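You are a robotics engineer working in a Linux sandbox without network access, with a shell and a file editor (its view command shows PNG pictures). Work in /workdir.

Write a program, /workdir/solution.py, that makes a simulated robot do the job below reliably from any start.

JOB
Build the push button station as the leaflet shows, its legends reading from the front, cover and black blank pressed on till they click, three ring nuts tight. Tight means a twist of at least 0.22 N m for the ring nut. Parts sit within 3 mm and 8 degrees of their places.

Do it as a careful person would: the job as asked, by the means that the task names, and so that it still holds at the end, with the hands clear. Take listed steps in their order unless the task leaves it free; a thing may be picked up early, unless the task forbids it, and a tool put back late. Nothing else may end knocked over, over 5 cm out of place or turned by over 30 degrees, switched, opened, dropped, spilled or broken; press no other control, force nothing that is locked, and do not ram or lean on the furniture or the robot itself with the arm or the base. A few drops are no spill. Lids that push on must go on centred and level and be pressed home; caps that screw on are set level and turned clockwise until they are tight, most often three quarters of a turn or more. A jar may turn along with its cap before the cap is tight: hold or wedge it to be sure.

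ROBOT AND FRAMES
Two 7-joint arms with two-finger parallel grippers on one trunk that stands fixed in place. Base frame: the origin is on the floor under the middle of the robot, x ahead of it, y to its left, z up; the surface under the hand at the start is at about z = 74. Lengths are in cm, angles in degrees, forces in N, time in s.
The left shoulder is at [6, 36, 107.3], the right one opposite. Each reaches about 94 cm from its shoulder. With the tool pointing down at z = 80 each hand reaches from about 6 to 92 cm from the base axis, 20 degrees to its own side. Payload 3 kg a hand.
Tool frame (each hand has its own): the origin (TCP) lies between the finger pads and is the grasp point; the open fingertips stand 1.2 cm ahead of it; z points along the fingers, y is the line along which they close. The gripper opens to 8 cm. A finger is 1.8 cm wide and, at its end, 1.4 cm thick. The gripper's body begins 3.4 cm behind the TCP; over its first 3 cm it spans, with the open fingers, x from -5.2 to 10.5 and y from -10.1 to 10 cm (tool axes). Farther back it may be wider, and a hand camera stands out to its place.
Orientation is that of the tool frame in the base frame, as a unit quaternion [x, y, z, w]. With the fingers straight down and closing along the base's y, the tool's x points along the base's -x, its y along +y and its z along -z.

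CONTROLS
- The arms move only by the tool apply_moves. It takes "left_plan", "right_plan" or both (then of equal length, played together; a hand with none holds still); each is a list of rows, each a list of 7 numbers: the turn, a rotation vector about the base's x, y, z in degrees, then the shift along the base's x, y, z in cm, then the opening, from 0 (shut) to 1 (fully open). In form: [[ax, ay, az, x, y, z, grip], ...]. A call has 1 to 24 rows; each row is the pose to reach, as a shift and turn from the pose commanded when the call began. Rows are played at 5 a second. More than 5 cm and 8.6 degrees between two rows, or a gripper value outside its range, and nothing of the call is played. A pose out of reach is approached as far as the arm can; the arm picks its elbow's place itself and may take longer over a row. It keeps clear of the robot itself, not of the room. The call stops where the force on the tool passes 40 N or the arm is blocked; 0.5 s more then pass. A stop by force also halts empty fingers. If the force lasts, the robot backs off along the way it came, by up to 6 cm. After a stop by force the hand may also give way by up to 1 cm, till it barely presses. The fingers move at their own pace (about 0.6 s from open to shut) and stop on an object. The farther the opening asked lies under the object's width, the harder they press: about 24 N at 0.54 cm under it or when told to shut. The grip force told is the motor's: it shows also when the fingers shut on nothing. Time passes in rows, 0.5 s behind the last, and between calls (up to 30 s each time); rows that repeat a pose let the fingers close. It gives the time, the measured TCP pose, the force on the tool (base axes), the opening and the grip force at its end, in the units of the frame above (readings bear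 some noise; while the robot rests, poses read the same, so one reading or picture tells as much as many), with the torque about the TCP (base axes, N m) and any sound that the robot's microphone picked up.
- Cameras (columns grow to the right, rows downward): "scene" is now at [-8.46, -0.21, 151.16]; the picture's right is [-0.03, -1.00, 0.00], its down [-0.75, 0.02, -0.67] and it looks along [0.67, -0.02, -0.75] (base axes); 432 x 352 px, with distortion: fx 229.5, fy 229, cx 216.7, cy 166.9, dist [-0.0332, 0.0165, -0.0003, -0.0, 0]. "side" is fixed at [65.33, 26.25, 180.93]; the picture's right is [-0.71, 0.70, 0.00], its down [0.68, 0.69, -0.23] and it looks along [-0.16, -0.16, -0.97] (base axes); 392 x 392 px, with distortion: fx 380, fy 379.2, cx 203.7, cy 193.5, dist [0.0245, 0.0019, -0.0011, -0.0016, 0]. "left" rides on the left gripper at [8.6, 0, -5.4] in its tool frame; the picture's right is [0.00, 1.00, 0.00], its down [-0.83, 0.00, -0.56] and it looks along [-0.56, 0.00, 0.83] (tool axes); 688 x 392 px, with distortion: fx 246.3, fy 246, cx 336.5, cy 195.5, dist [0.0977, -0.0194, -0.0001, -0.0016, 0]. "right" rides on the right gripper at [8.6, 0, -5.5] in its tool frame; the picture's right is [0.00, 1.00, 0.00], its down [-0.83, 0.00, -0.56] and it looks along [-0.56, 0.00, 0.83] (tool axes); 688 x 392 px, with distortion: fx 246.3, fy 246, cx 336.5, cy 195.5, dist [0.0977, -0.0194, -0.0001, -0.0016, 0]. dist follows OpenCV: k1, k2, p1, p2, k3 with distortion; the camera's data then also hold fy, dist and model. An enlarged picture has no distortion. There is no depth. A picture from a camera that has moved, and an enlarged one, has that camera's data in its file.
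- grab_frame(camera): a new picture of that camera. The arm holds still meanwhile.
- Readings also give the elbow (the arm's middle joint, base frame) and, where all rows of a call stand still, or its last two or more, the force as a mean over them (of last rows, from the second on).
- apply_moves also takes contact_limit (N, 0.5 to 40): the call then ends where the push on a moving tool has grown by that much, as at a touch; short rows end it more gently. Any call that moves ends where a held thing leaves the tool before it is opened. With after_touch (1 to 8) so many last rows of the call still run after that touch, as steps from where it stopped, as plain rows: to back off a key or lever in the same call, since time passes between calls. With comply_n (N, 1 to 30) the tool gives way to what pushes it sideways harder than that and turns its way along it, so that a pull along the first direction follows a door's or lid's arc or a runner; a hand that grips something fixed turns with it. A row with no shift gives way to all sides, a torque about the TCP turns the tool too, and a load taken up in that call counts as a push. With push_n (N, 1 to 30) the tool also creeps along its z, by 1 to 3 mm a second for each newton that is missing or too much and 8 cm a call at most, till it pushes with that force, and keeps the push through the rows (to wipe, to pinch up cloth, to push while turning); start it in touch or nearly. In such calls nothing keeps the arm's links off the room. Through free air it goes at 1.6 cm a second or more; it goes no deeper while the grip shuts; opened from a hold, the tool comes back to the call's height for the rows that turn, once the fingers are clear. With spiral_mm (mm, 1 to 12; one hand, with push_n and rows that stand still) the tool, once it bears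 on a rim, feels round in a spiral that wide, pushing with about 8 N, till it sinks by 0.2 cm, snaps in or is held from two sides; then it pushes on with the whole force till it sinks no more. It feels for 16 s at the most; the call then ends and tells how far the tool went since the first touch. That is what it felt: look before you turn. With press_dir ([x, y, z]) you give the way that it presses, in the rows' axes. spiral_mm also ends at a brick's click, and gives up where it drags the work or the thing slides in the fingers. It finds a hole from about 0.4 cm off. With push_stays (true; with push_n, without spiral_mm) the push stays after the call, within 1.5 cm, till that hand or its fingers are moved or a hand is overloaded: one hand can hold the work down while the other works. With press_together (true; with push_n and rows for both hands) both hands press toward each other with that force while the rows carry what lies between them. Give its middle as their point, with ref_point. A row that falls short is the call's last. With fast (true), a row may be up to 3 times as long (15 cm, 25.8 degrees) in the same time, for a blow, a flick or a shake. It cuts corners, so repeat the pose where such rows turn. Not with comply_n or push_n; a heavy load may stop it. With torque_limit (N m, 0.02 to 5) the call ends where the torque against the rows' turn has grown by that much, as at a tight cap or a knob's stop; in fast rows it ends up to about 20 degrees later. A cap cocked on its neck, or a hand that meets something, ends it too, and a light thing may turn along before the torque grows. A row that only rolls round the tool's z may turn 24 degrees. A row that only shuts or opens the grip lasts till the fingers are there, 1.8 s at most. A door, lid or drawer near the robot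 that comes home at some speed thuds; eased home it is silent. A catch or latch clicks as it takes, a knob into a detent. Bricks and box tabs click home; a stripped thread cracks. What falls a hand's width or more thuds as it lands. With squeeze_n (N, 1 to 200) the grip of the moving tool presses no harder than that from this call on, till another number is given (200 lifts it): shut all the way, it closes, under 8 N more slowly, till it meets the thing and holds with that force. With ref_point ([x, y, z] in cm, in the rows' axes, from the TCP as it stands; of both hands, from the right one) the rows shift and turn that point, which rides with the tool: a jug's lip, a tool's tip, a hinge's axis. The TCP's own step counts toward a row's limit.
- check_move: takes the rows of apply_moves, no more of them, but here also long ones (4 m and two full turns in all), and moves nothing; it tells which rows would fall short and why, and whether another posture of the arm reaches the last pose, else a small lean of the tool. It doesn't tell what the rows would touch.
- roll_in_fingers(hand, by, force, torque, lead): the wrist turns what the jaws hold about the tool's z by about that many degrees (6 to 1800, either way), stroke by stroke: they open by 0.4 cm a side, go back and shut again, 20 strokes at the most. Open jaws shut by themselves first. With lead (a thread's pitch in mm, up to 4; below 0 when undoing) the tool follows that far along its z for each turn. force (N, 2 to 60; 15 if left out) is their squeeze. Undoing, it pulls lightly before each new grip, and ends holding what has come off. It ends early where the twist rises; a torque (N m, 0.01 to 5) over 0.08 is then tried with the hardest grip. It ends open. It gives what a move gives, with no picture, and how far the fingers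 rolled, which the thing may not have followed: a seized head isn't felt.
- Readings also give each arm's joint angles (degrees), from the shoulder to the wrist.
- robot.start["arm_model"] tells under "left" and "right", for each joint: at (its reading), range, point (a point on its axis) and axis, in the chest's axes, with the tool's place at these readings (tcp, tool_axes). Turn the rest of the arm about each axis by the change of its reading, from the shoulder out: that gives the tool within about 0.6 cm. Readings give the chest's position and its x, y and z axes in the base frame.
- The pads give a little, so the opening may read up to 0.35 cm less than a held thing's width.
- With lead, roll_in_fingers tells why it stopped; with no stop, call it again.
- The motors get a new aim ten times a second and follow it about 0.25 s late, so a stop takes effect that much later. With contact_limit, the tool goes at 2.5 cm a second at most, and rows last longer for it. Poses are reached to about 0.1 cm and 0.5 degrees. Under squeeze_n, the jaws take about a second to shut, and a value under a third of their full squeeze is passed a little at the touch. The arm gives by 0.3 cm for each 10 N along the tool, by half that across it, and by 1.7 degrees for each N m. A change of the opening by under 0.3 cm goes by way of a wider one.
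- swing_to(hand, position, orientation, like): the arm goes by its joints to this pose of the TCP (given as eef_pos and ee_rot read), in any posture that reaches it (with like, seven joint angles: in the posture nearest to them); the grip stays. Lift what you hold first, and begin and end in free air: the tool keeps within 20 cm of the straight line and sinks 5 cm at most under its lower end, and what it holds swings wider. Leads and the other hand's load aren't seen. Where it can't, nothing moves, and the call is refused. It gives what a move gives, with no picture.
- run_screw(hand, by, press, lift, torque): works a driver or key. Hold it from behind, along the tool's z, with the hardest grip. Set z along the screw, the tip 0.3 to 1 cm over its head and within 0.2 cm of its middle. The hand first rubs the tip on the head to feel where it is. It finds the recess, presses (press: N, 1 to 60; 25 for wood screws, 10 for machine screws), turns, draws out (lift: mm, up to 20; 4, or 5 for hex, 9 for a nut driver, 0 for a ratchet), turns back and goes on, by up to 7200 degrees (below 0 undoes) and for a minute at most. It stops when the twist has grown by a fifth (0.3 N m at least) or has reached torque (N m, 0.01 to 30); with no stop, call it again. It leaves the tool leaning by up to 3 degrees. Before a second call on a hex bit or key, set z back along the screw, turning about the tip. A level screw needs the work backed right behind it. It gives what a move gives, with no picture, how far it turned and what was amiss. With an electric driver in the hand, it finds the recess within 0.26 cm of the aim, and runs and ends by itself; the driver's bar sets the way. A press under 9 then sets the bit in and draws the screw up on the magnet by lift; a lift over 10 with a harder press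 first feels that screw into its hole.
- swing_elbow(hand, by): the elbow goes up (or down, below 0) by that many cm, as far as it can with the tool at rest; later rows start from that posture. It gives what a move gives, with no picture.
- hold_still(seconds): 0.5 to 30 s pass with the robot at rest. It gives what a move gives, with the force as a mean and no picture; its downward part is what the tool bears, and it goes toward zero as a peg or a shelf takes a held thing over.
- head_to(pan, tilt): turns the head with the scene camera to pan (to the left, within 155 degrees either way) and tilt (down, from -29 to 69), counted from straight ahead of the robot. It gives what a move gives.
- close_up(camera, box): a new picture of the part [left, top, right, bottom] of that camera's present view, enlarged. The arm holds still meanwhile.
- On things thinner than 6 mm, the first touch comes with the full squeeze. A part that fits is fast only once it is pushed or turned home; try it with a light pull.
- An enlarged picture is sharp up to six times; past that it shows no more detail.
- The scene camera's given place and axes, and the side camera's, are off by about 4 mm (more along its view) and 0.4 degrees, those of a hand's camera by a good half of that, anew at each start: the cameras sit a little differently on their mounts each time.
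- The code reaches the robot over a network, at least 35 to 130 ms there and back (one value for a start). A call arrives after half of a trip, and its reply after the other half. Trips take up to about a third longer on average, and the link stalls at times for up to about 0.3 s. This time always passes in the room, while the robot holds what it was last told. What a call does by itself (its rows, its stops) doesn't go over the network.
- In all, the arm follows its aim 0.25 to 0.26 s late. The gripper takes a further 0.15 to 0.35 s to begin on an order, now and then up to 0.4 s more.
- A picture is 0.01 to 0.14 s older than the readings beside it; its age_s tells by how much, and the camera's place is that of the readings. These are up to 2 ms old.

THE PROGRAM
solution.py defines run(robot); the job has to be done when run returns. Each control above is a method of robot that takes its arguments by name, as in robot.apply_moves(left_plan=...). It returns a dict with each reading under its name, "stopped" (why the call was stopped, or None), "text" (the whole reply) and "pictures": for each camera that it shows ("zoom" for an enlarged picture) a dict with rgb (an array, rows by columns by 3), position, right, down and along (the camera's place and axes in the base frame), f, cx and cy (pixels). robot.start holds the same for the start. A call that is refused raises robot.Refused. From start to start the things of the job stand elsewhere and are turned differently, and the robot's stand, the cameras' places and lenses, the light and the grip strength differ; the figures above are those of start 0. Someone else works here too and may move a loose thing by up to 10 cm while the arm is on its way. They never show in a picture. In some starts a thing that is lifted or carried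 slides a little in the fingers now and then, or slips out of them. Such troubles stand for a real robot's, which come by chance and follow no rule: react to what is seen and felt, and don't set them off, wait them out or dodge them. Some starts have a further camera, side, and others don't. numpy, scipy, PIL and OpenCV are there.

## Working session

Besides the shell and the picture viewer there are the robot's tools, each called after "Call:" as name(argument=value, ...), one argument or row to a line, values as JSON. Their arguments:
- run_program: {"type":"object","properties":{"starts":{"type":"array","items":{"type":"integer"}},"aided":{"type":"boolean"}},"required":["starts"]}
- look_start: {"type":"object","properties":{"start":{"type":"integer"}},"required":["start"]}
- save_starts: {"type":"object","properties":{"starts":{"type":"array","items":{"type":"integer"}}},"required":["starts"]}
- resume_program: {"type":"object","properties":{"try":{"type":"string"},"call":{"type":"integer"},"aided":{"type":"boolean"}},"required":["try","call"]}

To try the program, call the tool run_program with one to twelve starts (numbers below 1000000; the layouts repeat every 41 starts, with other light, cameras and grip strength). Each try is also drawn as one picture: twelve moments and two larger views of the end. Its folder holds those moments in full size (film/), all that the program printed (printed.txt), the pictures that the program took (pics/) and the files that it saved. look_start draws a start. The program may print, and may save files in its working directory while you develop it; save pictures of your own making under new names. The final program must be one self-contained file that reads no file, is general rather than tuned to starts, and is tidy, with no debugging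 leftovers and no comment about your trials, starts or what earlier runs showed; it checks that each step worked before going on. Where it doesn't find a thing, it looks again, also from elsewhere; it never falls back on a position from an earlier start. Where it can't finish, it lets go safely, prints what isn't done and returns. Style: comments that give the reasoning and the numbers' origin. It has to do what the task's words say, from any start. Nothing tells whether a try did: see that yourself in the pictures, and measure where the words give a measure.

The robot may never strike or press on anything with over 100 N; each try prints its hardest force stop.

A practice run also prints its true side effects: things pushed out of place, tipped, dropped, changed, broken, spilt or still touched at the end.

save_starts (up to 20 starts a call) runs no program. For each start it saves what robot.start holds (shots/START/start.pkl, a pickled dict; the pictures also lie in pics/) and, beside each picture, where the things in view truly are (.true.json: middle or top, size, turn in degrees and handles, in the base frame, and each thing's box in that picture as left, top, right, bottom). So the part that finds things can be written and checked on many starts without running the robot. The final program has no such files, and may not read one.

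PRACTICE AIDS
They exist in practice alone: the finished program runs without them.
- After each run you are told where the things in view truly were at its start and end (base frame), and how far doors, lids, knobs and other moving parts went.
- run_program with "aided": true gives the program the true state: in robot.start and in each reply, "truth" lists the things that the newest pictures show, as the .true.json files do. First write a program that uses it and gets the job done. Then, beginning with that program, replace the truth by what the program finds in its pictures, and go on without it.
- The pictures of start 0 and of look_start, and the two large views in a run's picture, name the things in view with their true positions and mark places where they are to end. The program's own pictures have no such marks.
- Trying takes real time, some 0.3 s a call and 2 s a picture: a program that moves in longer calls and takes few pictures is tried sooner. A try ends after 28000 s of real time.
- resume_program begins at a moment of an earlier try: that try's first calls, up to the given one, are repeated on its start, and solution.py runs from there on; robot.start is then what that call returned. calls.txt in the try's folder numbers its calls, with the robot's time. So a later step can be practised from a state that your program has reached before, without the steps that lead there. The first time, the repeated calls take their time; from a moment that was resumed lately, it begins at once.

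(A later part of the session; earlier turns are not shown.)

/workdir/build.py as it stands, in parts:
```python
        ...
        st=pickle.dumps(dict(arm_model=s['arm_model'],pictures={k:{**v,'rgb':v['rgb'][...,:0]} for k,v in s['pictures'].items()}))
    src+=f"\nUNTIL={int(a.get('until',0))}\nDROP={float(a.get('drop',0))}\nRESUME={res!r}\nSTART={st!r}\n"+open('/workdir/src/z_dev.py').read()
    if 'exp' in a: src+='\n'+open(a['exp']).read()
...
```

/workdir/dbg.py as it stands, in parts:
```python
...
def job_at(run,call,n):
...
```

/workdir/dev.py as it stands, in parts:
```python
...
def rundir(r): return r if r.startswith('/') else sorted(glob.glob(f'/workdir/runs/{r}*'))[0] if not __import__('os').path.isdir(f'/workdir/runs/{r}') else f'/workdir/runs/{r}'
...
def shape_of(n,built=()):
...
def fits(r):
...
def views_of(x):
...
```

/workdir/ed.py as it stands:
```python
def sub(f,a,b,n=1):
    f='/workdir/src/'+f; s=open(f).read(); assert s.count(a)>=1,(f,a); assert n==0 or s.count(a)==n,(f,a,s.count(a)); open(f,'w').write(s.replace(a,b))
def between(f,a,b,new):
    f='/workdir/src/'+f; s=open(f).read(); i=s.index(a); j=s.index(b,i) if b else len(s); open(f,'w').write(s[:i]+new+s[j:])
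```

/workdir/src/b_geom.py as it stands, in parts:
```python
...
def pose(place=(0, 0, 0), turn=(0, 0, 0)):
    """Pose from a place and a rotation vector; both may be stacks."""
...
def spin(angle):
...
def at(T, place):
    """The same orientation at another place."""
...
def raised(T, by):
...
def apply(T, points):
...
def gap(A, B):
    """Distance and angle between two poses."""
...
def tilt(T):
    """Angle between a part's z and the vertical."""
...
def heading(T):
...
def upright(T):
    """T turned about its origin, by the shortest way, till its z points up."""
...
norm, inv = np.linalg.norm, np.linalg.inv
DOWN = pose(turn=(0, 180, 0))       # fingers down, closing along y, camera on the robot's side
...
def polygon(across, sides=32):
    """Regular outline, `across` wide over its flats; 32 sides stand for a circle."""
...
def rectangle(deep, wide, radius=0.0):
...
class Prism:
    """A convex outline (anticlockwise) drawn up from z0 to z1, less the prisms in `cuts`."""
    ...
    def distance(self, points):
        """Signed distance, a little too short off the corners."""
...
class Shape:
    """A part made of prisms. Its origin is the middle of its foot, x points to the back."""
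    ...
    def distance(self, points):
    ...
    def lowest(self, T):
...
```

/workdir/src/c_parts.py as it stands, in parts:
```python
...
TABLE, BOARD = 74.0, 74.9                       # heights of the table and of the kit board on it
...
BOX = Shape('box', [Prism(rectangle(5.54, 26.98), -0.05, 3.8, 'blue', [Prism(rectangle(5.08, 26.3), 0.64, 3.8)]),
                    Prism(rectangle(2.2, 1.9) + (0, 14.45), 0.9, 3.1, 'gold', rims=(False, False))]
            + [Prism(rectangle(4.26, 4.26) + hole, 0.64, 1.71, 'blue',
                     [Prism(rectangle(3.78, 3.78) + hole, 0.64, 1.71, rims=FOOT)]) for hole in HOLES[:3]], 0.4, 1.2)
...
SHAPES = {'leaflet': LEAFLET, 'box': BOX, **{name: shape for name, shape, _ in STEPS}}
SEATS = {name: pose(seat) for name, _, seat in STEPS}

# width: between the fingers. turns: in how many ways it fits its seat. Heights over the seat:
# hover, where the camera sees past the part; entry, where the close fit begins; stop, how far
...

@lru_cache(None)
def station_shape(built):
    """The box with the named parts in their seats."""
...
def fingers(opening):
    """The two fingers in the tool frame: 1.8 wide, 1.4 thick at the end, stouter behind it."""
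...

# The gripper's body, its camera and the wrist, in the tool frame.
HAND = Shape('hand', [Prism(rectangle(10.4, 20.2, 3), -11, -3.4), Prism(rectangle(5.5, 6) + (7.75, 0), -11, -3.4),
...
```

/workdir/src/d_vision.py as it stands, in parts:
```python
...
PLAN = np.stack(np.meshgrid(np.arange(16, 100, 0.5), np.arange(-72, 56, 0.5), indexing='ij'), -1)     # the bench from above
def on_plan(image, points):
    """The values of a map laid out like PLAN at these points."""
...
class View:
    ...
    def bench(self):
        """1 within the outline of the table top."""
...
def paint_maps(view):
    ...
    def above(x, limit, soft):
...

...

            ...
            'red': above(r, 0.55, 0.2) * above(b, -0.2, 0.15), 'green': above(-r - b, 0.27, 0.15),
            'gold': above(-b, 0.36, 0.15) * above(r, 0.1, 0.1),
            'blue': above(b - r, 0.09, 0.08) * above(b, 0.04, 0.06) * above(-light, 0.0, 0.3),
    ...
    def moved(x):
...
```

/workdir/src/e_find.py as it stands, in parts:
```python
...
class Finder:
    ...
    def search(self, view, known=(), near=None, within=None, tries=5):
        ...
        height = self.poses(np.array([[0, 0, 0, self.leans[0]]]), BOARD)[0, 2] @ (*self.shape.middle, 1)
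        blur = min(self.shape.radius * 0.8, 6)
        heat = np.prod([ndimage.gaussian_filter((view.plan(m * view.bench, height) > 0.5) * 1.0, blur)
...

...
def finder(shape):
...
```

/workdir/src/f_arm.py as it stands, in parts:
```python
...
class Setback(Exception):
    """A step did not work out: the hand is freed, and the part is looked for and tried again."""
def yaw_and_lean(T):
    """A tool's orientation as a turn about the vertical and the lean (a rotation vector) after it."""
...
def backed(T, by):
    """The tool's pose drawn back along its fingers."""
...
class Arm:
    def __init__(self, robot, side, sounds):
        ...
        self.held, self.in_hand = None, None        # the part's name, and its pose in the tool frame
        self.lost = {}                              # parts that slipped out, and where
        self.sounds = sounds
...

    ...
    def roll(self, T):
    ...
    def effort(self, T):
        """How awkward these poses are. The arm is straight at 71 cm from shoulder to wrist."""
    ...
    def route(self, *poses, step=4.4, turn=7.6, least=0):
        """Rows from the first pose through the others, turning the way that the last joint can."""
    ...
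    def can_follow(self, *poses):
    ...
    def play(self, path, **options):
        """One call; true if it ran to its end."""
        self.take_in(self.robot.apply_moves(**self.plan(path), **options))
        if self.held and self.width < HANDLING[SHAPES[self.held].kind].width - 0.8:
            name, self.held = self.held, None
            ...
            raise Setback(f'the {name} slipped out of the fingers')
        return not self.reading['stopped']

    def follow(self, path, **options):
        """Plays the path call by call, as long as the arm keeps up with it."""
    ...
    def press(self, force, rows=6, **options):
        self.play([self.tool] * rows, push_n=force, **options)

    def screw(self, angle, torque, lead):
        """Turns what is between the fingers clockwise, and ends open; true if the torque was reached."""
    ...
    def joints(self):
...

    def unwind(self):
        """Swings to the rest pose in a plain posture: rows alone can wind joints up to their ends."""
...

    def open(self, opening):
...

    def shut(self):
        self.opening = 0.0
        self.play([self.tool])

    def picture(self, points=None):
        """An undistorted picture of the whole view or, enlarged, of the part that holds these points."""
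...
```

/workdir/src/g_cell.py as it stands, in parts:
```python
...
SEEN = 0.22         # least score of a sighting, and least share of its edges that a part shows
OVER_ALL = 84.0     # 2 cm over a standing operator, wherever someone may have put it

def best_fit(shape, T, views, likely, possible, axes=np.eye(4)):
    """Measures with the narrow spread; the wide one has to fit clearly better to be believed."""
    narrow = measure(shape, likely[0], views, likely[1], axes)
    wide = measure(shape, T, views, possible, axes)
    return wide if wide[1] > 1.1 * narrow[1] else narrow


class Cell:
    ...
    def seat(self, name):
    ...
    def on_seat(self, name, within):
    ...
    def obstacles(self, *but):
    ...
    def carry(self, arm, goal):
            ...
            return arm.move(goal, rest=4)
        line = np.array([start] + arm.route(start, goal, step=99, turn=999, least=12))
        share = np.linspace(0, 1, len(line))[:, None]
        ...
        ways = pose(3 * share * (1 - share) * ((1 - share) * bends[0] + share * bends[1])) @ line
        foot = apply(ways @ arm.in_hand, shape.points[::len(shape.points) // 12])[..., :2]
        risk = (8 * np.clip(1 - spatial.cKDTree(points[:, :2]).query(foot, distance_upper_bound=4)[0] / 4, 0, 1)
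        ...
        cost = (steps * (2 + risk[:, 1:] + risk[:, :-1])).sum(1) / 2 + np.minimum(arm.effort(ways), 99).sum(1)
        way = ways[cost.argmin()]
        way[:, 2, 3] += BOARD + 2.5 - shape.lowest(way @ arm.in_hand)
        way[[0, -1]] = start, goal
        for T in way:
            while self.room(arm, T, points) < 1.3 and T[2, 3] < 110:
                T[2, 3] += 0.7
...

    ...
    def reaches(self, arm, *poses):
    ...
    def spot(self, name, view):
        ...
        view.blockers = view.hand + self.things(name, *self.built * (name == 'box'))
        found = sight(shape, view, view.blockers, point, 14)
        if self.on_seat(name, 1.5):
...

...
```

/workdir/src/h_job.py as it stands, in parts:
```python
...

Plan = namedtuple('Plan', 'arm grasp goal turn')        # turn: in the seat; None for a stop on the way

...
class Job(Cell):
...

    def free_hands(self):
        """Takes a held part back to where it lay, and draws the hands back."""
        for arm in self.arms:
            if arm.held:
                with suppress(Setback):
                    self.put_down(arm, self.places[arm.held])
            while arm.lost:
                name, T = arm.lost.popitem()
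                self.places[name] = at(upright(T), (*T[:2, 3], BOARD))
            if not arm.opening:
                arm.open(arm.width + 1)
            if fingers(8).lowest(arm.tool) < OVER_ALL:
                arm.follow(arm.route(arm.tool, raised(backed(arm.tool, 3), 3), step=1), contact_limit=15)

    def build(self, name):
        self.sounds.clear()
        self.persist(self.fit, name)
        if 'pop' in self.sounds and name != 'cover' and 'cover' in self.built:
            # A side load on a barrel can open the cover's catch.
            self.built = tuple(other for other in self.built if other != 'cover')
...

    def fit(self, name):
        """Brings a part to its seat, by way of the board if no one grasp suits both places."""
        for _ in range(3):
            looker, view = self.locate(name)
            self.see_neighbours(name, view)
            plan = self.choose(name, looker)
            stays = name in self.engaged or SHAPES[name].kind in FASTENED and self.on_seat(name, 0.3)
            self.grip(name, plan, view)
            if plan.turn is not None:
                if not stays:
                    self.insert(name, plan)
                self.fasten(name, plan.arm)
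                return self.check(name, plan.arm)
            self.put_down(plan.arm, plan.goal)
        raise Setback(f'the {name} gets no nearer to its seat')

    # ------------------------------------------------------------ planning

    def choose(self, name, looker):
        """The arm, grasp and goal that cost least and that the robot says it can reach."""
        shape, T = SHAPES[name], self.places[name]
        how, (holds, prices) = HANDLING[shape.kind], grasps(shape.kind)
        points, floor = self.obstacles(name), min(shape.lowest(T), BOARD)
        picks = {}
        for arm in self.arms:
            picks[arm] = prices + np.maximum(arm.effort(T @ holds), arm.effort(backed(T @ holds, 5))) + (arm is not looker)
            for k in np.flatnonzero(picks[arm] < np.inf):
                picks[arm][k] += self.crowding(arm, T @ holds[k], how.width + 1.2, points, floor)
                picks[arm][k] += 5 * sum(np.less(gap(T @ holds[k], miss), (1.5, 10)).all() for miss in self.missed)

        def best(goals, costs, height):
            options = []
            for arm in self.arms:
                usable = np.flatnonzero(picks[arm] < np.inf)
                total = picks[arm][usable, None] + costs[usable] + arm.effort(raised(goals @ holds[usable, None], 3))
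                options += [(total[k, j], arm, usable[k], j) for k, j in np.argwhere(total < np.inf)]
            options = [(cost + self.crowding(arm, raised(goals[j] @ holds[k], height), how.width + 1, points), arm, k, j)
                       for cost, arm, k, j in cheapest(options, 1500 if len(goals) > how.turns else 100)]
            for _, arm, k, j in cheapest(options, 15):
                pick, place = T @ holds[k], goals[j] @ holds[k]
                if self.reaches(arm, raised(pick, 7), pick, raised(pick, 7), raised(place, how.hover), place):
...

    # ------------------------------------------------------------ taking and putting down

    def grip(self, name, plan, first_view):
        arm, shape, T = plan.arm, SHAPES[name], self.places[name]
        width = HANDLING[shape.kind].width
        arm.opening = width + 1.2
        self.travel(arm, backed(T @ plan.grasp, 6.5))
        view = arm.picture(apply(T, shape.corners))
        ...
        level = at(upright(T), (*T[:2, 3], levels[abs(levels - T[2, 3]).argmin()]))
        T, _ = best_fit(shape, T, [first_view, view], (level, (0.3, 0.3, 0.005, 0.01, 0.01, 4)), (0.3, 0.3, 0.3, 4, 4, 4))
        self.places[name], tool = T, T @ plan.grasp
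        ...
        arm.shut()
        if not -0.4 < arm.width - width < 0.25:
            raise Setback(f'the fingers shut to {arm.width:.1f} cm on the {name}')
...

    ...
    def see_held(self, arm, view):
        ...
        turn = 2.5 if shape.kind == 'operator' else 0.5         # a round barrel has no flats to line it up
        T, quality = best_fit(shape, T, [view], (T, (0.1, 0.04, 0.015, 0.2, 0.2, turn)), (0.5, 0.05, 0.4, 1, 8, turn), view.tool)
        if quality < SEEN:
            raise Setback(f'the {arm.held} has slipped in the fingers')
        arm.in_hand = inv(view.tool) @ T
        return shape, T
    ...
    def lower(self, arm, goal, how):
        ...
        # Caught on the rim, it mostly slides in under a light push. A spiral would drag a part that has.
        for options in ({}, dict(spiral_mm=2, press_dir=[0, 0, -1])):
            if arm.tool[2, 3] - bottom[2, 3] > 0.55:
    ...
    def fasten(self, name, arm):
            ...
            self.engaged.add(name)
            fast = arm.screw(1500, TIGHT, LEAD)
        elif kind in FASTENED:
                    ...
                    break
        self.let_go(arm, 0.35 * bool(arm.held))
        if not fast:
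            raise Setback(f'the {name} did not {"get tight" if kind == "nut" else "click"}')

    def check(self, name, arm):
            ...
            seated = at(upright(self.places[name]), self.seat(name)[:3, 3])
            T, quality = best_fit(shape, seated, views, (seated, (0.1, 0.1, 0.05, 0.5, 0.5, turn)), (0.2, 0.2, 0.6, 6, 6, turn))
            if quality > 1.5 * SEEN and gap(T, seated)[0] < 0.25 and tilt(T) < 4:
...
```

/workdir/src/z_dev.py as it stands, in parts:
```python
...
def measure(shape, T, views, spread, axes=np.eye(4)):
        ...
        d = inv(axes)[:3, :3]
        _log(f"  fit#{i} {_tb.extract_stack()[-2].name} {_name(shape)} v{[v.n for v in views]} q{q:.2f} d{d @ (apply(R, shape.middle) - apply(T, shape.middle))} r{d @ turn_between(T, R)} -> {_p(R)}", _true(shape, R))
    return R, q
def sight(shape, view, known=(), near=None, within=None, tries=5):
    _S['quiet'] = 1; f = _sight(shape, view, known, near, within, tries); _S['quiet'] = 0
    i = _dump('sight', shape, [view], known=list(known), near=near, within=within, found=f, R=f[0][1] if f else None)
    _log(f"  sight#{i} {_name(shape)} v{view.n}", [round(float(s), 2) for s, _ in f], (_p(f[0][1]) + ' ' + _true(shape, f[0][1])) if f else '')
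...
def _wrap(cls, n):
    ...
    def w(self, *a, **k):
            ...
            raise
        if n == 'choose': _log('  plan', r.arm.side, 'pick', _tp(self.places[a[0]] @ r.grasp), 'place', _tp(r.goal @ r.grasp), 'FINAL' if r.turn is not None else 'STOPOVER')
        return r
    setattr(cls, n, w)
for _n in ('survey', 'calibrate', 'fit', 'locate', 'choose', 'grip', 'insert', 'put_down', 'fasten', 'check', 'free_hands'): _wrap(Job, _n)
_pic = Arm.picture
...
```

View /workdir/runs/023_start4/hand.png

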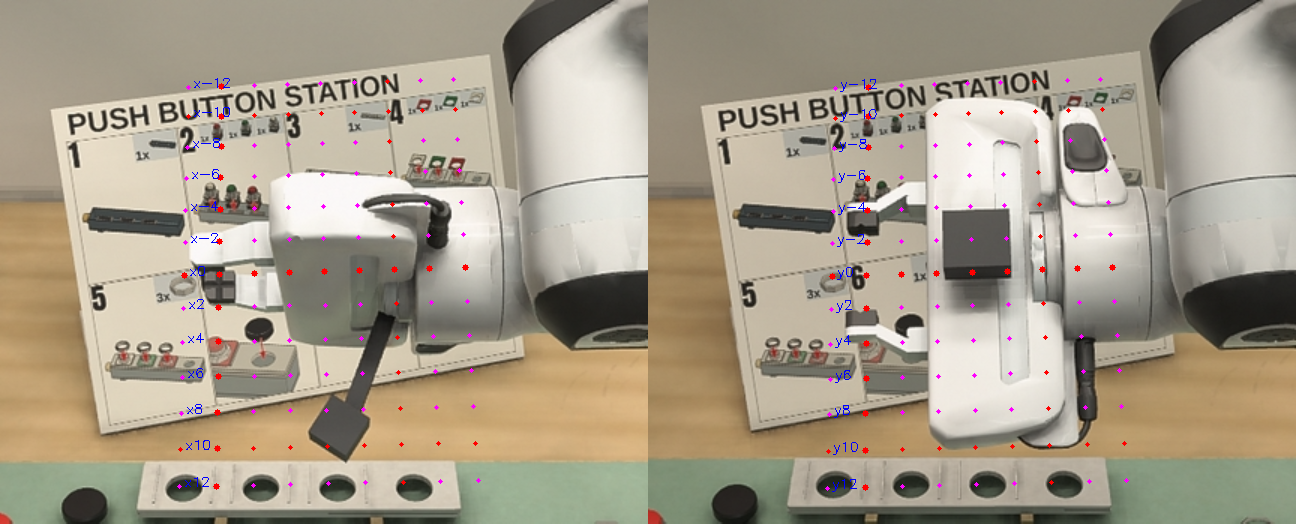

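```bash
cd /workdir; python3 - <<'E'
from ed import *
# ---- parts
between('c_parts.py','# width: between','@lru_cache(None)\ndef station_shape','''# turns: in how many ways it fits its seat. slant: the most that the fingers may lean there. Heights
# over the seat: hover, where the camera sees past the part; entry, where the close fit begins;
# stop, how far it goes down in the fingers.
Handling = namedtuple('Handling', 'turns slant hover entry stop')
HANDLING = {'operator': Handling(4, 30, 6.0, 1.1, 0.0), 'cover': Handling(1, 0, 7.0, 2.3, 0.0),
            'plate': Handling(1, 20, 5.5, 1.8, 0.45), 'nut': Handling(8, 0, 5.3, 1.5, 0.45),
            'blank': Handling(12, 0, 4.0, 0.75, 0.0)}

# Ways to hold a part: turns, slants, width, and the height of the fingertips' lowest corner. That
# stays over an operator's flange and over the underside of cover, nut and blank's head. It reaches
# past a plate, unless that lies flat on the bench. A slant gains reach, keeps the gripper's body
# off a tall neighbour, and stands a lying operator up.
HOLDS = {'operator': [(range(0, 360, 30), (15, 30, 45, 55, 70, 90, 115), 2.98, 3.89)],
         'cover': [((90, 270), (), 5.59, 0.6)],
         'plate': [((0, 180), (20, 35), 4.4, -0.45), ((0, 180), (20, 35), 4.4, 0.04), ((90, 270), (20, 35), 5.11, 0.04)],
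         'nut': [(range(0, 360, 45), (20, 35), 3.8, 0.18)],
         'blank': [(range(0, 360, 30), (20, 35), 3.8, 0.9)]}


def grasps(kind):
    """Tool poses in the part's frame, the width between the fingers and a price for each."""
    turn, slant, width, tips, rank = np.array([(turn, slant, width, tips, rank)
                                               for rank, (turns, slants, width, tips) in enumerate(HOLDS[kind])
                                               for turn in turns for slant in (0, *slants, *np.negative(slants))]).T
    height = tips + 1.2 * np.maximum(np.cos(np.radians(slant)), 0) + 0.9 * abs(np.sin(np.radians(slant)))
    price = abs(slant) / 15 + 5 * rank + 0.5 * (turn % 90 > 0) * (kind == 'operator')
    return spin(turn) @ pose(np.outer(height, (0, 0, 1)), np.outer(slant, (0, 1, 0))) @ DOWN, width, price


''')
between('c_parts.py',"# The gripper's body",None,'''# The gripper's body, its camera on a bracket and the wrist, in the tool frame, from pictures of them.
HAND = Shape('hand', [Prism(rectangle(5, 20.6, 1), -6, -3.4), Prism(rectangle(6.6, 20.6, 1.5), -11, -6),
                      Prism(rectangle(4.4, 3.6) + (8.7, 0), -9, -4.2), Prism(rectangle(5, 2) + (5.5, 0), -11, -7),
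                      Prism(rectangle(11, 20.6, 4), -15, -11), Prism(polygon(16, 12), -28, -15)], 3, 3)
''')
# ---- vision / finder
sub('d_vision.py',"            'gold': above(-b, 0.36, 0.15) * above(r, 0.1, 0.1),","            'gold': cv2.dilate(above(-b, 0.36, 0.15) * above(r, 0.1, 0.1), np.ones((5, 5))),")
sub('e_find.py',"blur = min(self.shape.radius * 0.8, 6)","blur = min(self.shape.radius * 0.8, 11)")
between('e_find.py','def sight(',None,'''def sight(shape, view, known=(), last=None, tries=5):
    """Finds by colour, then checks and refines by edges; gives (score, pose), best first.

    With the pose in which it was last seen, it is looked for there and as far around as it may have been moved.
    """
    kind, search = shape.kind, finder(shape)
    maps = search.maps(view, known)
    candidates = search.search(view, known, None if last is None else apply(last, shape.middle), 14, tries)
    # Colour alone hardly tells these parts from themselves turned about.
    turns = {'box': (0, 180), 'cover': (0, 180), 'plate': (0, 90, 180, 270), 'nut': (0, 22.5)}.get(kind, (0,))
    spread = {'operator': (0.3, 0.3, 0.3, 7, 7, 7), 'cover': (0.4, 0.4, 0.4, 2, 2, 1.5), 'box': (0.4, 0.4, 0.01, 0.01, 0.01, 1.5),
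              'leaflet': (1, 1, 0.01, 0.5, 0.5, 2)}.get(kind, (0.3, 0.3, 0.25, 0.5, 0.5, 8))
    starts = [] if last is None else [last]
    for k, (match, T) in enumerate(candidates):
        twin = any(norm(apply(T, shape.middle) - apply(other, shape.middle)) < 0.7 for _, other in candidates[:k])
        if match > max(0.3, 0.65 * candidates[0][0]) and not twin:
            starts.append(T)

    def scored(T):
        T, quality = measure(shape, T, [view], spread)
        # Where the gland is hidden, the box is taken to stand with its front to the robot.
        return search.match(T, view, maps) * quality * (0.6 if kind == 'box' and T[0, 0] < 0 else 1), T

    return sorted((max((scored(T @ spin(turn)) for turn in turns), key=lambda f: f[0]) for T in starts), key=lambda f: -f[0])
''')
sub('g_cell.py',"found = sight(shape, view, view.blockers, point, 14)","found = sight(shape, view, view.blockers, self.places[name])")
sub('z_dev.py',"def sight(shape, view, known=(), near=None, within=None, tries=5):","def sight(shape, view, known=(), last=None, tries=5):")
sub('z_dev.py',"_sight(shape, view, known, near, within, tries)","_sight(shape, view, known, last, tries)")
sub('z_dev.py',"near=near, within=within,","last=last,")
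# ---- arm
sub('f_arm.py',"        self.lost = {} ","        self.span = 0.0                             # the opening at which it was gripped\n        self.lost = {} ")
between('f_arm.py',"        if self.held and self.width <","        return not self.reading['stopped']","""        if self.held and self.width < self.span - 1:
            name, self.held = self.held, None
            self.lost[name] = self.tool @ self.in_hand
            raise Setback(f'the {name} slipped out of the fingers')
        if self.held and self.width < self.span - 0.3:
            # Only an operator gets thinner: its cap comes between the fingers 2.2 cm further on.
            self.span, self.in_hand = self.width, self.in_hand @ pose((0, 0, -2.2))
            raise Setback(f'the {self.held} has slid down in the fingers')
""")
sub('f_arm.py',"self.play([self.tool] * rows, push_n=force, **options)","self.play([self.tool] * rows, push_n=force, press_dir=[0, 0, -1], **options)")
sub('f_arm.py','''    def unwind(self):''','''    def unroll(self):
        """Turns the last joint back from near its end, where the pose no longer tells which end that is."""
        if abs(self.joints[6]) > 110:
            self.play([self.tool @ spin(angle * self.sign * np.sign(self.joints[6])) for angle in range(10, 91, 10)])

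    def unwind(self):''')
sub('f_arm.py','''    def shut(self):
        self.opening = 0.0
        self.play([self.tool])
''','''    def shut(self):
        self.opening = 0.0
        self.play([self.tool])
        self.span = self.width
''')
# ---- cell
between('g_cell.py',"        line = np.array([start]","        foot = apply(ways","""        bends = np.random.default_rng(0).normal(size=(400, 2, 3)) * np.linspace(0, 20, 400)[:, None, None] * (1, 1, 0)

        def bent(bends, rows):
            line = np.array([start] + arm.route(start, goal, step=99, turn=999, least=rows))
            share = np.linspace(0, 1, len(line))[:, None]
            return pose(3 * share * (1 - share) * np.c_[1 - share, share] @ bends) @ line

        ways = bent(bends, 12)
""")
sub('g_cell.py',"        way = ways[cost.argmin()]\n","        best = cost.argmin()\n        way = bent(bends[best], min(max(steps[best].max() * 3, len(arm.route(start, goal, turn=7)), 2), 21))\n")
sub('g_cell.py',"while self.room(arm, T, points) < 1.3 and T[2, 3] < 110:","while self.room(arm, T, points) < 2 and T[2, 3] < 110:")
# ---- job
sub('h_job.py',"'arm grasp goal turn')  ","'arm grasp width goal turn')  ")
between('h_job.py','    def free_hands','    def build(','''    def free_hands(self):
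        """Puts a held part down, and draws the hands back."""
        for arm in self.arms:
            for _ in range(2):
                with suppress(Setback):
                    if arm.held:
                        self.put_down(arm, self.nearest_stop(arm))
            while arm.lost:
                name, T = arm.lost.popitem()
                self.places[name] = at(upright(T), (*T[:2, 3], BOARD))
            if not arm.opening:
                arm.open(arm.width + 1)
            if fingers(8).lowest(arm.tool) < OVER_ALL:
                arm.follow(arm.route(arm.tool, raised(backed(arm.tool, 3), 3), step=1), contact_limit=15)

''')
between('h_job.py','    def fit(self','    # ------------------------------------------------------------ taking','''    def fit(self, name):
        """Brings a part to its seat, by way of the board if no one grasp suits both places."""
        for _ in range(4):
            looker, view = self.locate(name)
            self.see_neighbours(name, view)
            plan = self.choose(name, looker)
            if not plan:
                self.make_room(name)
                continue
            stays = name in self.engaged or SHAPES[name].kind in FASTENED and self.on_seat(name, 0.3)
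            self.grip(name, plan, view)
            if plan.turn is not None:
                if not stays:
                    self.insert(name, plan)
                self.fasten(name, plan.arm)
                return self.check(name, plan.arm)
            self.put_down(plan.arm, plan.goal)
        raise Setback(f'the {name} gets no nearer to its seat')

    def make_room(self, name):
        """Moves the nearest loose part away from one that no hand can get at."""
        T = self.places[name]
        away = {other: SHAPES[other].distance(apply(inv(self.places[other]) @ T, SHAPES[name].middle))
                for other in self.places.keys() & SEATS.keys() - self.engaged - {name}}
        for other in sorted(away, key=away.get):
            if away[other] < 10:
                looker, view = self.locate(other)
                if plan := self.choose(other, looker, T[:3, 3]):
                    self.grip(other, plan, view)
                    return self.put_down(plan.arm, plan.goal)
        del self.places[name]
        raise Setback(f'found no way to take the {name}')

    # ------------------------------------------------------------ planning

    def choose(self, name, looker, shun=None):
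        """The arm, grasp and goal that cost least and that the robot says it can reach, if any.

        With a place to shun, the part is only to be moved away from there.
        """
        shape, T = SHAPES[name], self.places[name]
        how, (holds, widths, prices) = HANDLING[shape.kind], grasps(shape.kind)
        points, floor = self.obstacles(name), min(shape.lowest(T), BOARD)
        picks = {}
        for arm in self.arms:
            picks[arm] = prices + np.maximum(arm.effort(T @ holds), arm.effort(backed(T @ holds, 5))) + (arm is not looker)
            for k in np.flatnonzero(picks[arm] < np.inf):
                picks[arm][k] += self.crowding(arm, T @ holds[k], widths[k] + 1.2, points, floor)
                picks[arm][k] += 5 * sum(np.less(gap(T @ holds[k], miss), (1.5, 10)).all() for miss in self.missed)

        def best(goals, costs, height, turns=None):
            options = []
            for arm in self.arms:
                usable = np.flatnonzero(picks[arm] < np.inf)
                tools = raised(goals @ holds[usable, None], height)
                total = picks[arm][usable, None] + costs[usable] + arm.effort(raised(tools, 3))
                total[np.minimum(HAND.lowest(tools) - 0.4, fingers(6).lowest(tools)) < BOARD] = np.inf
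                options += [(total[k, j], arm, usable[k], j) for k, j in np.argwhere(total < np.inf)]
            options = [(cost + self.crowding(arm, raised(goals[j] @ holds[k], height), widths[k] + 1, points), arm, k, j)
                       for cost, arm, k, j in cheapest(options, 200)]
            for _, arm, k, j in cheapest(options, 20):
                pick, place = T @ holds[k], goals[j] @ holds[k]
                if self.reaches(arm, raised(pick, 7), pick, raised(pick, 7), raised(place, how.hover), place):
                    return Plan(arm, holds[k], widths[k], goals[j], None if turns is None else turns[j])
            return None

        # At the seat the camera best looks across the box.
        turns = spin(np.arange(how.turns) * 360 / how.turns)
        seats = self.seat(name) @ turns
        at_seat = np.where(tilt(holds @ DOWN) < how.slant + 1, 0, np.inf)[:, None] + 1.5 * abs((turns @ holds[:, None])[..., 1, 0])
        plan = best(seats, at_seat, how.stop + 0.3, turns) if shun is None else None
        if plan or name in self.engaged:
            return plan
        stops, costs = self.stops(name, T, points, shun)
        onward = [(arm.effort(stops @ holds[:, None]).T + prices + (at_seat + arm.effort(seats @ holds[:, None])).min(1))
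                  .min(1) for arm in self.arms]
        return best(stops, np.tile(costs + np.minimum(np.min(onward, axis=0), 30), (len(holds), 1)), 0.3)

    def stops(self, name, T, points, shun=None):
        """Poses on the bare board in which the part, now at T, can be set down, and a price for each."""
        shape = SHAPES[name]
        attitudes, prices = np.eye(4)[None], (0,)
        if shape.kind == 'operator':
            # Let go at 10 degrees it falls onto its foot: it tips over only at about 30. One that
            # can't be stood up from where it lies is first laid where there is room.
            attitudes = pose(turn=[(0, 0, 0), (10, 0, 0), (-10, 0, 0), (0, 10, 0), (0, -10, 0)] + [(0, 90, 0)] * (tilt(T) > 30))
            attitudes[5:], prices = attitudes[5:] @ spin(-np.degrees(np.arctan2(T[2, 1], -T[2, 0]))), (0, 2, 2, 2, 2, 12)
        spots = PLAN[::5, ::5][(self.vacant & self.bench)[::5, ::5]]
        spots = (pose(np.c_[spots, np.zeros(len(spots))])[:, None] @ spin(np.arange(0, 360, 30))).reshape(-1, 4, 4)
        near, found = spatial.cKDTree(points[:, :2]), []
        for attitude, price in zip(attitudes, prices):
            poses = raised(spots @ attitude, BOARD - shape.lowest(attitude))
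            foot = apply(poses, shape.points[::len(shape.points) // 30 + 1])
            room = near.query(foot[..., :2], distance_upper_bound=8)[0].min(1)
            costs = price + norm(poses[:, :2, 3] - T[:2, 3], axis=1) / 15 + np.maximum(6 - room, 0)
            if shun is not None:
                costs += np.maximum(16 - norm(poses[:, :2, 3] - shun[:2], axis=1), 0)
            usable = np.flatnonzero(on_plan(self.vacant, foot).all(1) & (room > 2))
            usable = usable[np.argsort(costs[usable])[:250]]
            found.append((poses[usable], costs[usable]))
        return map(np.concatenate, zip(*found))

    def nearest_stop(self, arm):
        """Where to put the held part down; at worst where it lay."""
        points = self.obstacles()
        stops, costs = self.stops(arm.held, arm.tool @ arm.in_hand, points)
        tools = raised(stops @ inv(arm.in_hand), 0.3)
        costs = costs + arm.effort(tools) + abs(arm.roll(tools) - arm.roll(arm.tool)) / 60
        options = [(cost + self.crowding(arm, T, arm.width + 1, points), T, stop)
                   for cost, T, stop in cheapest(zip(costs, tools, stops), 100)]
        return next((stop for _, T, stop in cheapest(options, 10) if arm.can_follow(raised(T, 3), T)), self.places[arm.held])

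''')
sub('h_job.py','''        arm, shape, T = plan.arm, SHAPES[name], self.places[name]
        width = HANDLING[shape.kind].width
        arm.opening = width + 1.2
''','''        arm, shape, T = plan.arm, SHAPES[name], self.places[name]
        arm.opening = plan.width + 1.2
''')
sub('h_job.py',"arm.width - width < 0.25","arm.width - plan.width < 0.25")
between('h_job.py',"        T, quality = best_fit(shape, T, [view], (T, (0.1, 0.04","        arm.in_hand = inv(view.tool) @ T","""        slid = [raised(T, -by) for by in ((0.3, 1.4) if shape.kind == 'operator' else (0.3,))]
        T, quality = best_fit(shape, slid, [view], (T, (0.1, 0.04, 0.015, 0.2, 0.2, turn)), (0.4, 0.05, 0.4, 1, 6, turn), view.tool)
        if quality < 1.7 * SEEN:
            raise Setback(f'the {arm.held} is not to be made out in the fingers')
""")
sub('g_cell.py','''def best_fit(shape, T, views, likely, possible, axes=np.eye(4)):
    """Measures with the narrow spread; the wide one has to fit clearly better to be believed."""
    narrow = measure(shape, likely[0], views, likely[1], axes)
    wide = measure(shape, T, views, possible, axes)
''','''def best_fit(shape, others, views, likely, spread, axes=np.eye(4)):
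    """Measures from the likely pose and spread; the others have to fit clearly better to be believed."""
    narrow = measure(shape, likely[0], views, likely[1], axes)
    wide = max((measure(shape, T, views, spread, axes) for T in others), key=lambda fit: fit[1])
''')
sub('h_job.py',"best_fit(shape, T, [first_view, view]","best_fit(shape, [T], [first_view, view]")
sub('h_job.py',"best_fit(shape, seated, views","best_fit(shape, [seated], views")
sub('h_job.py',"dict(spiral_mm=2, press_dir=[0, 0, -1])","dict(spiral_mm=2)")
sub('h_job.py',"fast = arm.screw(1500, TIGHT, LEAD)","fast = any(arm.screw(720, TIGHT, LEAD) for _ in range(3))")
sub('h_job.py',"        self.let_go(arm, 0.35 * bool(arm.held))\n","        self.let_go(arm, 0.35 * bool(arm.held))\n        if kind == 'nut':\n            arm.unroll()\n")
sub('h_job.py',"if 'pop' in self.sounds and name != 'cover' and 'cover' in self.built:\n            # A side load on a barrel can open the cover's catch.","if self.sounds[-1:] == ['pop'] and 'cover' in self.built:\n            # Work on a barrel can open the cover's catch.")
sub('z_dev.py',"if n == 'choose': _log(","if n == 'choose' and r: _log(")
sub('z_dev.py',"'choose', 'grip',","'choose', 'make_room', 'grip',")
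sub('z_dev.py',"""_log(f"  fit#{i} {_tb.extract_stack()[-2].name}""","""_log(f"  fit#{i} {_tb.extract_stack()[-2].name.replace('<genexpr>', 'wide')}""")
E
cat reg.py | head -40; cat > t.py <<'E'
from dbg import *
F=fits('021_start4')
for i in (14,17,19):
    x=F[i]; v=views_of(x)[0]; known=[(shape_of(n),T) for n,T in x['known']]
    print([(round(m,2),round(heading(T))) for m,T in sight(BOX,v,known,pose((53.4,2.05,74.95)))])
import os
def plan(run,call,n,name,T):
    st=sorted(int(f[5:-4]) for f in os.listdir(rundir(run)) if f.startswith('state'))
    j=job_at(run,[s for s in st if s>call][0],n); j.places[name]=T; t=time.time(); p=j.choose(name,j.arms[0])
    def tp(T): y,l=yaw_and_lean(T); return f"{T[:3,3]} y{y:.0f} l{norm(l):.0f}"
    print(name,p and (p.arm.side,p.width,tp(T@p.grasp),tp(p.goal@p.grasp),round(tilt(p.goal)),p.turn is not None),round(time.time()-t,1))
plan('021_start6',156,6,'white plate',pose((32.94,-5.26,74.99),(0,0,62)))
plan('021_start1',67,1,'white operator',pose((55.39,27.9,76.66),(0,0,-95))@pose(turn=(0,88,0)))
E
./py t.py
```

```text
"""reg.py run... : replays the first survey of these runs and compares with the layout's truth"""
from dev import *
import json,re,os
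from multiprocessing import Pool
def key(n): return {'ring nut':'nut','black hole blank':'blank','station box':'box','station cover':'cover'}.get(n,n.replace(' button','').replace(' legend',''))
def truth(s):
    TT={}
    for f in glob.glob(f'shots/{s%41}/pics/*.true.json'):
        j=json.load(open(f)); j=j if isinstance(j,list) else j.get('things',j)
        for t in j: TT[(key(t['name']),tuple(t['centre']))]=t
    return TT
def one(r):
    s=int(re.search(r'start(\d+)',r)[1]); TT=truth(s)
    if not TT: return r+' no truth'
    v=views_of(fits(r)[1])[0] if os.path.exists(f'runs/{r}/fits.pkl') else survey_of(load(r))
    known=[]; out=''; t0=time.time(); low=9; fp=0
    for n in sorted(SHAPES,key=lambda n:-SHAPES[n].radius):
        f=sight(SHAPES[n],v,known,tries=7); k=n if 'nut' not in n else 'nut'
        ds=[min([norm(np.array(t[1][:2])-apply(T,SHAPES[n].middle)[:2]) for t in TT if t[0]==k] or [0]) for m,T in f]
        fp=max([fp]+[m for (m,T),d in zip(f,ds) if d>4])
        if not f: out+=f'{n}: NONE; '; continue
        m,T=f[0]
        if m>.6*SEEN: known.append((SHAPES[n],T))
        if ds[0]>2.2 or m<.3: out+=f'{n}: {m:.2f} d{ds[0]:.1f}; '
        elif n in('box','red plate','green plate','white plate') and abs(heading(T))>10: out+=f'{n}: h{heading(T):.0f}; '
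    return f'{r} {time.time()-t0:.0f}s fp{fp:.2f} '+out
if __name__=='__main__':
    rs=sorted({os.path.basename(d) for a in sys.argv[1:] for d in glob.glob(f'runs/{a}*')})
    with Pool(min(os.cpu_count(),8)) as p:
        for o in p.imap(one,rs): print(o)
[(np.float64(0.5), 0)]
[(np.float64(0.58), 0)]
[(np.float64(0.42), 0)]
white plate ('left', np.float64(5.11), '[32.94 -5.26 76.23] y-28 l0', '[43.261 -3.221 81.01 ] y-90 l0', 0, True) 0.2Traceback (most recent call last):
  File "/workdir/t.py", line 13, in <module>
    plan('021_start1',67,1,'white operator',pose((55.39,27.9,76.66),(0,0,-95))@pose(turn=(0,88,0)))
    ~~~~^^^^^^^^^^^^^^^^^^^^^^^^^^^^^^^^^^^^^^^^^^^^^^^^^^^^^^^^^^^^^^^^^^^^^^^^^^^^^^^^^^^^^^^^^^^
  File "/workdir/t.py", line 9, in plan
    j=job_at(run,[s for s in st if s>call][0],n); j.places[name]=T; t=time.time(); p=j.choose(name,j.arms[0])
                                                                                     ~~~~~~~~^^^^^^^^^^^^^^^^
  File "sol", line 1297, in choose
  File "sol", line 1309, in stops
TypeError: can't multiply sequence by non-int of type 'numpy.bool'
```

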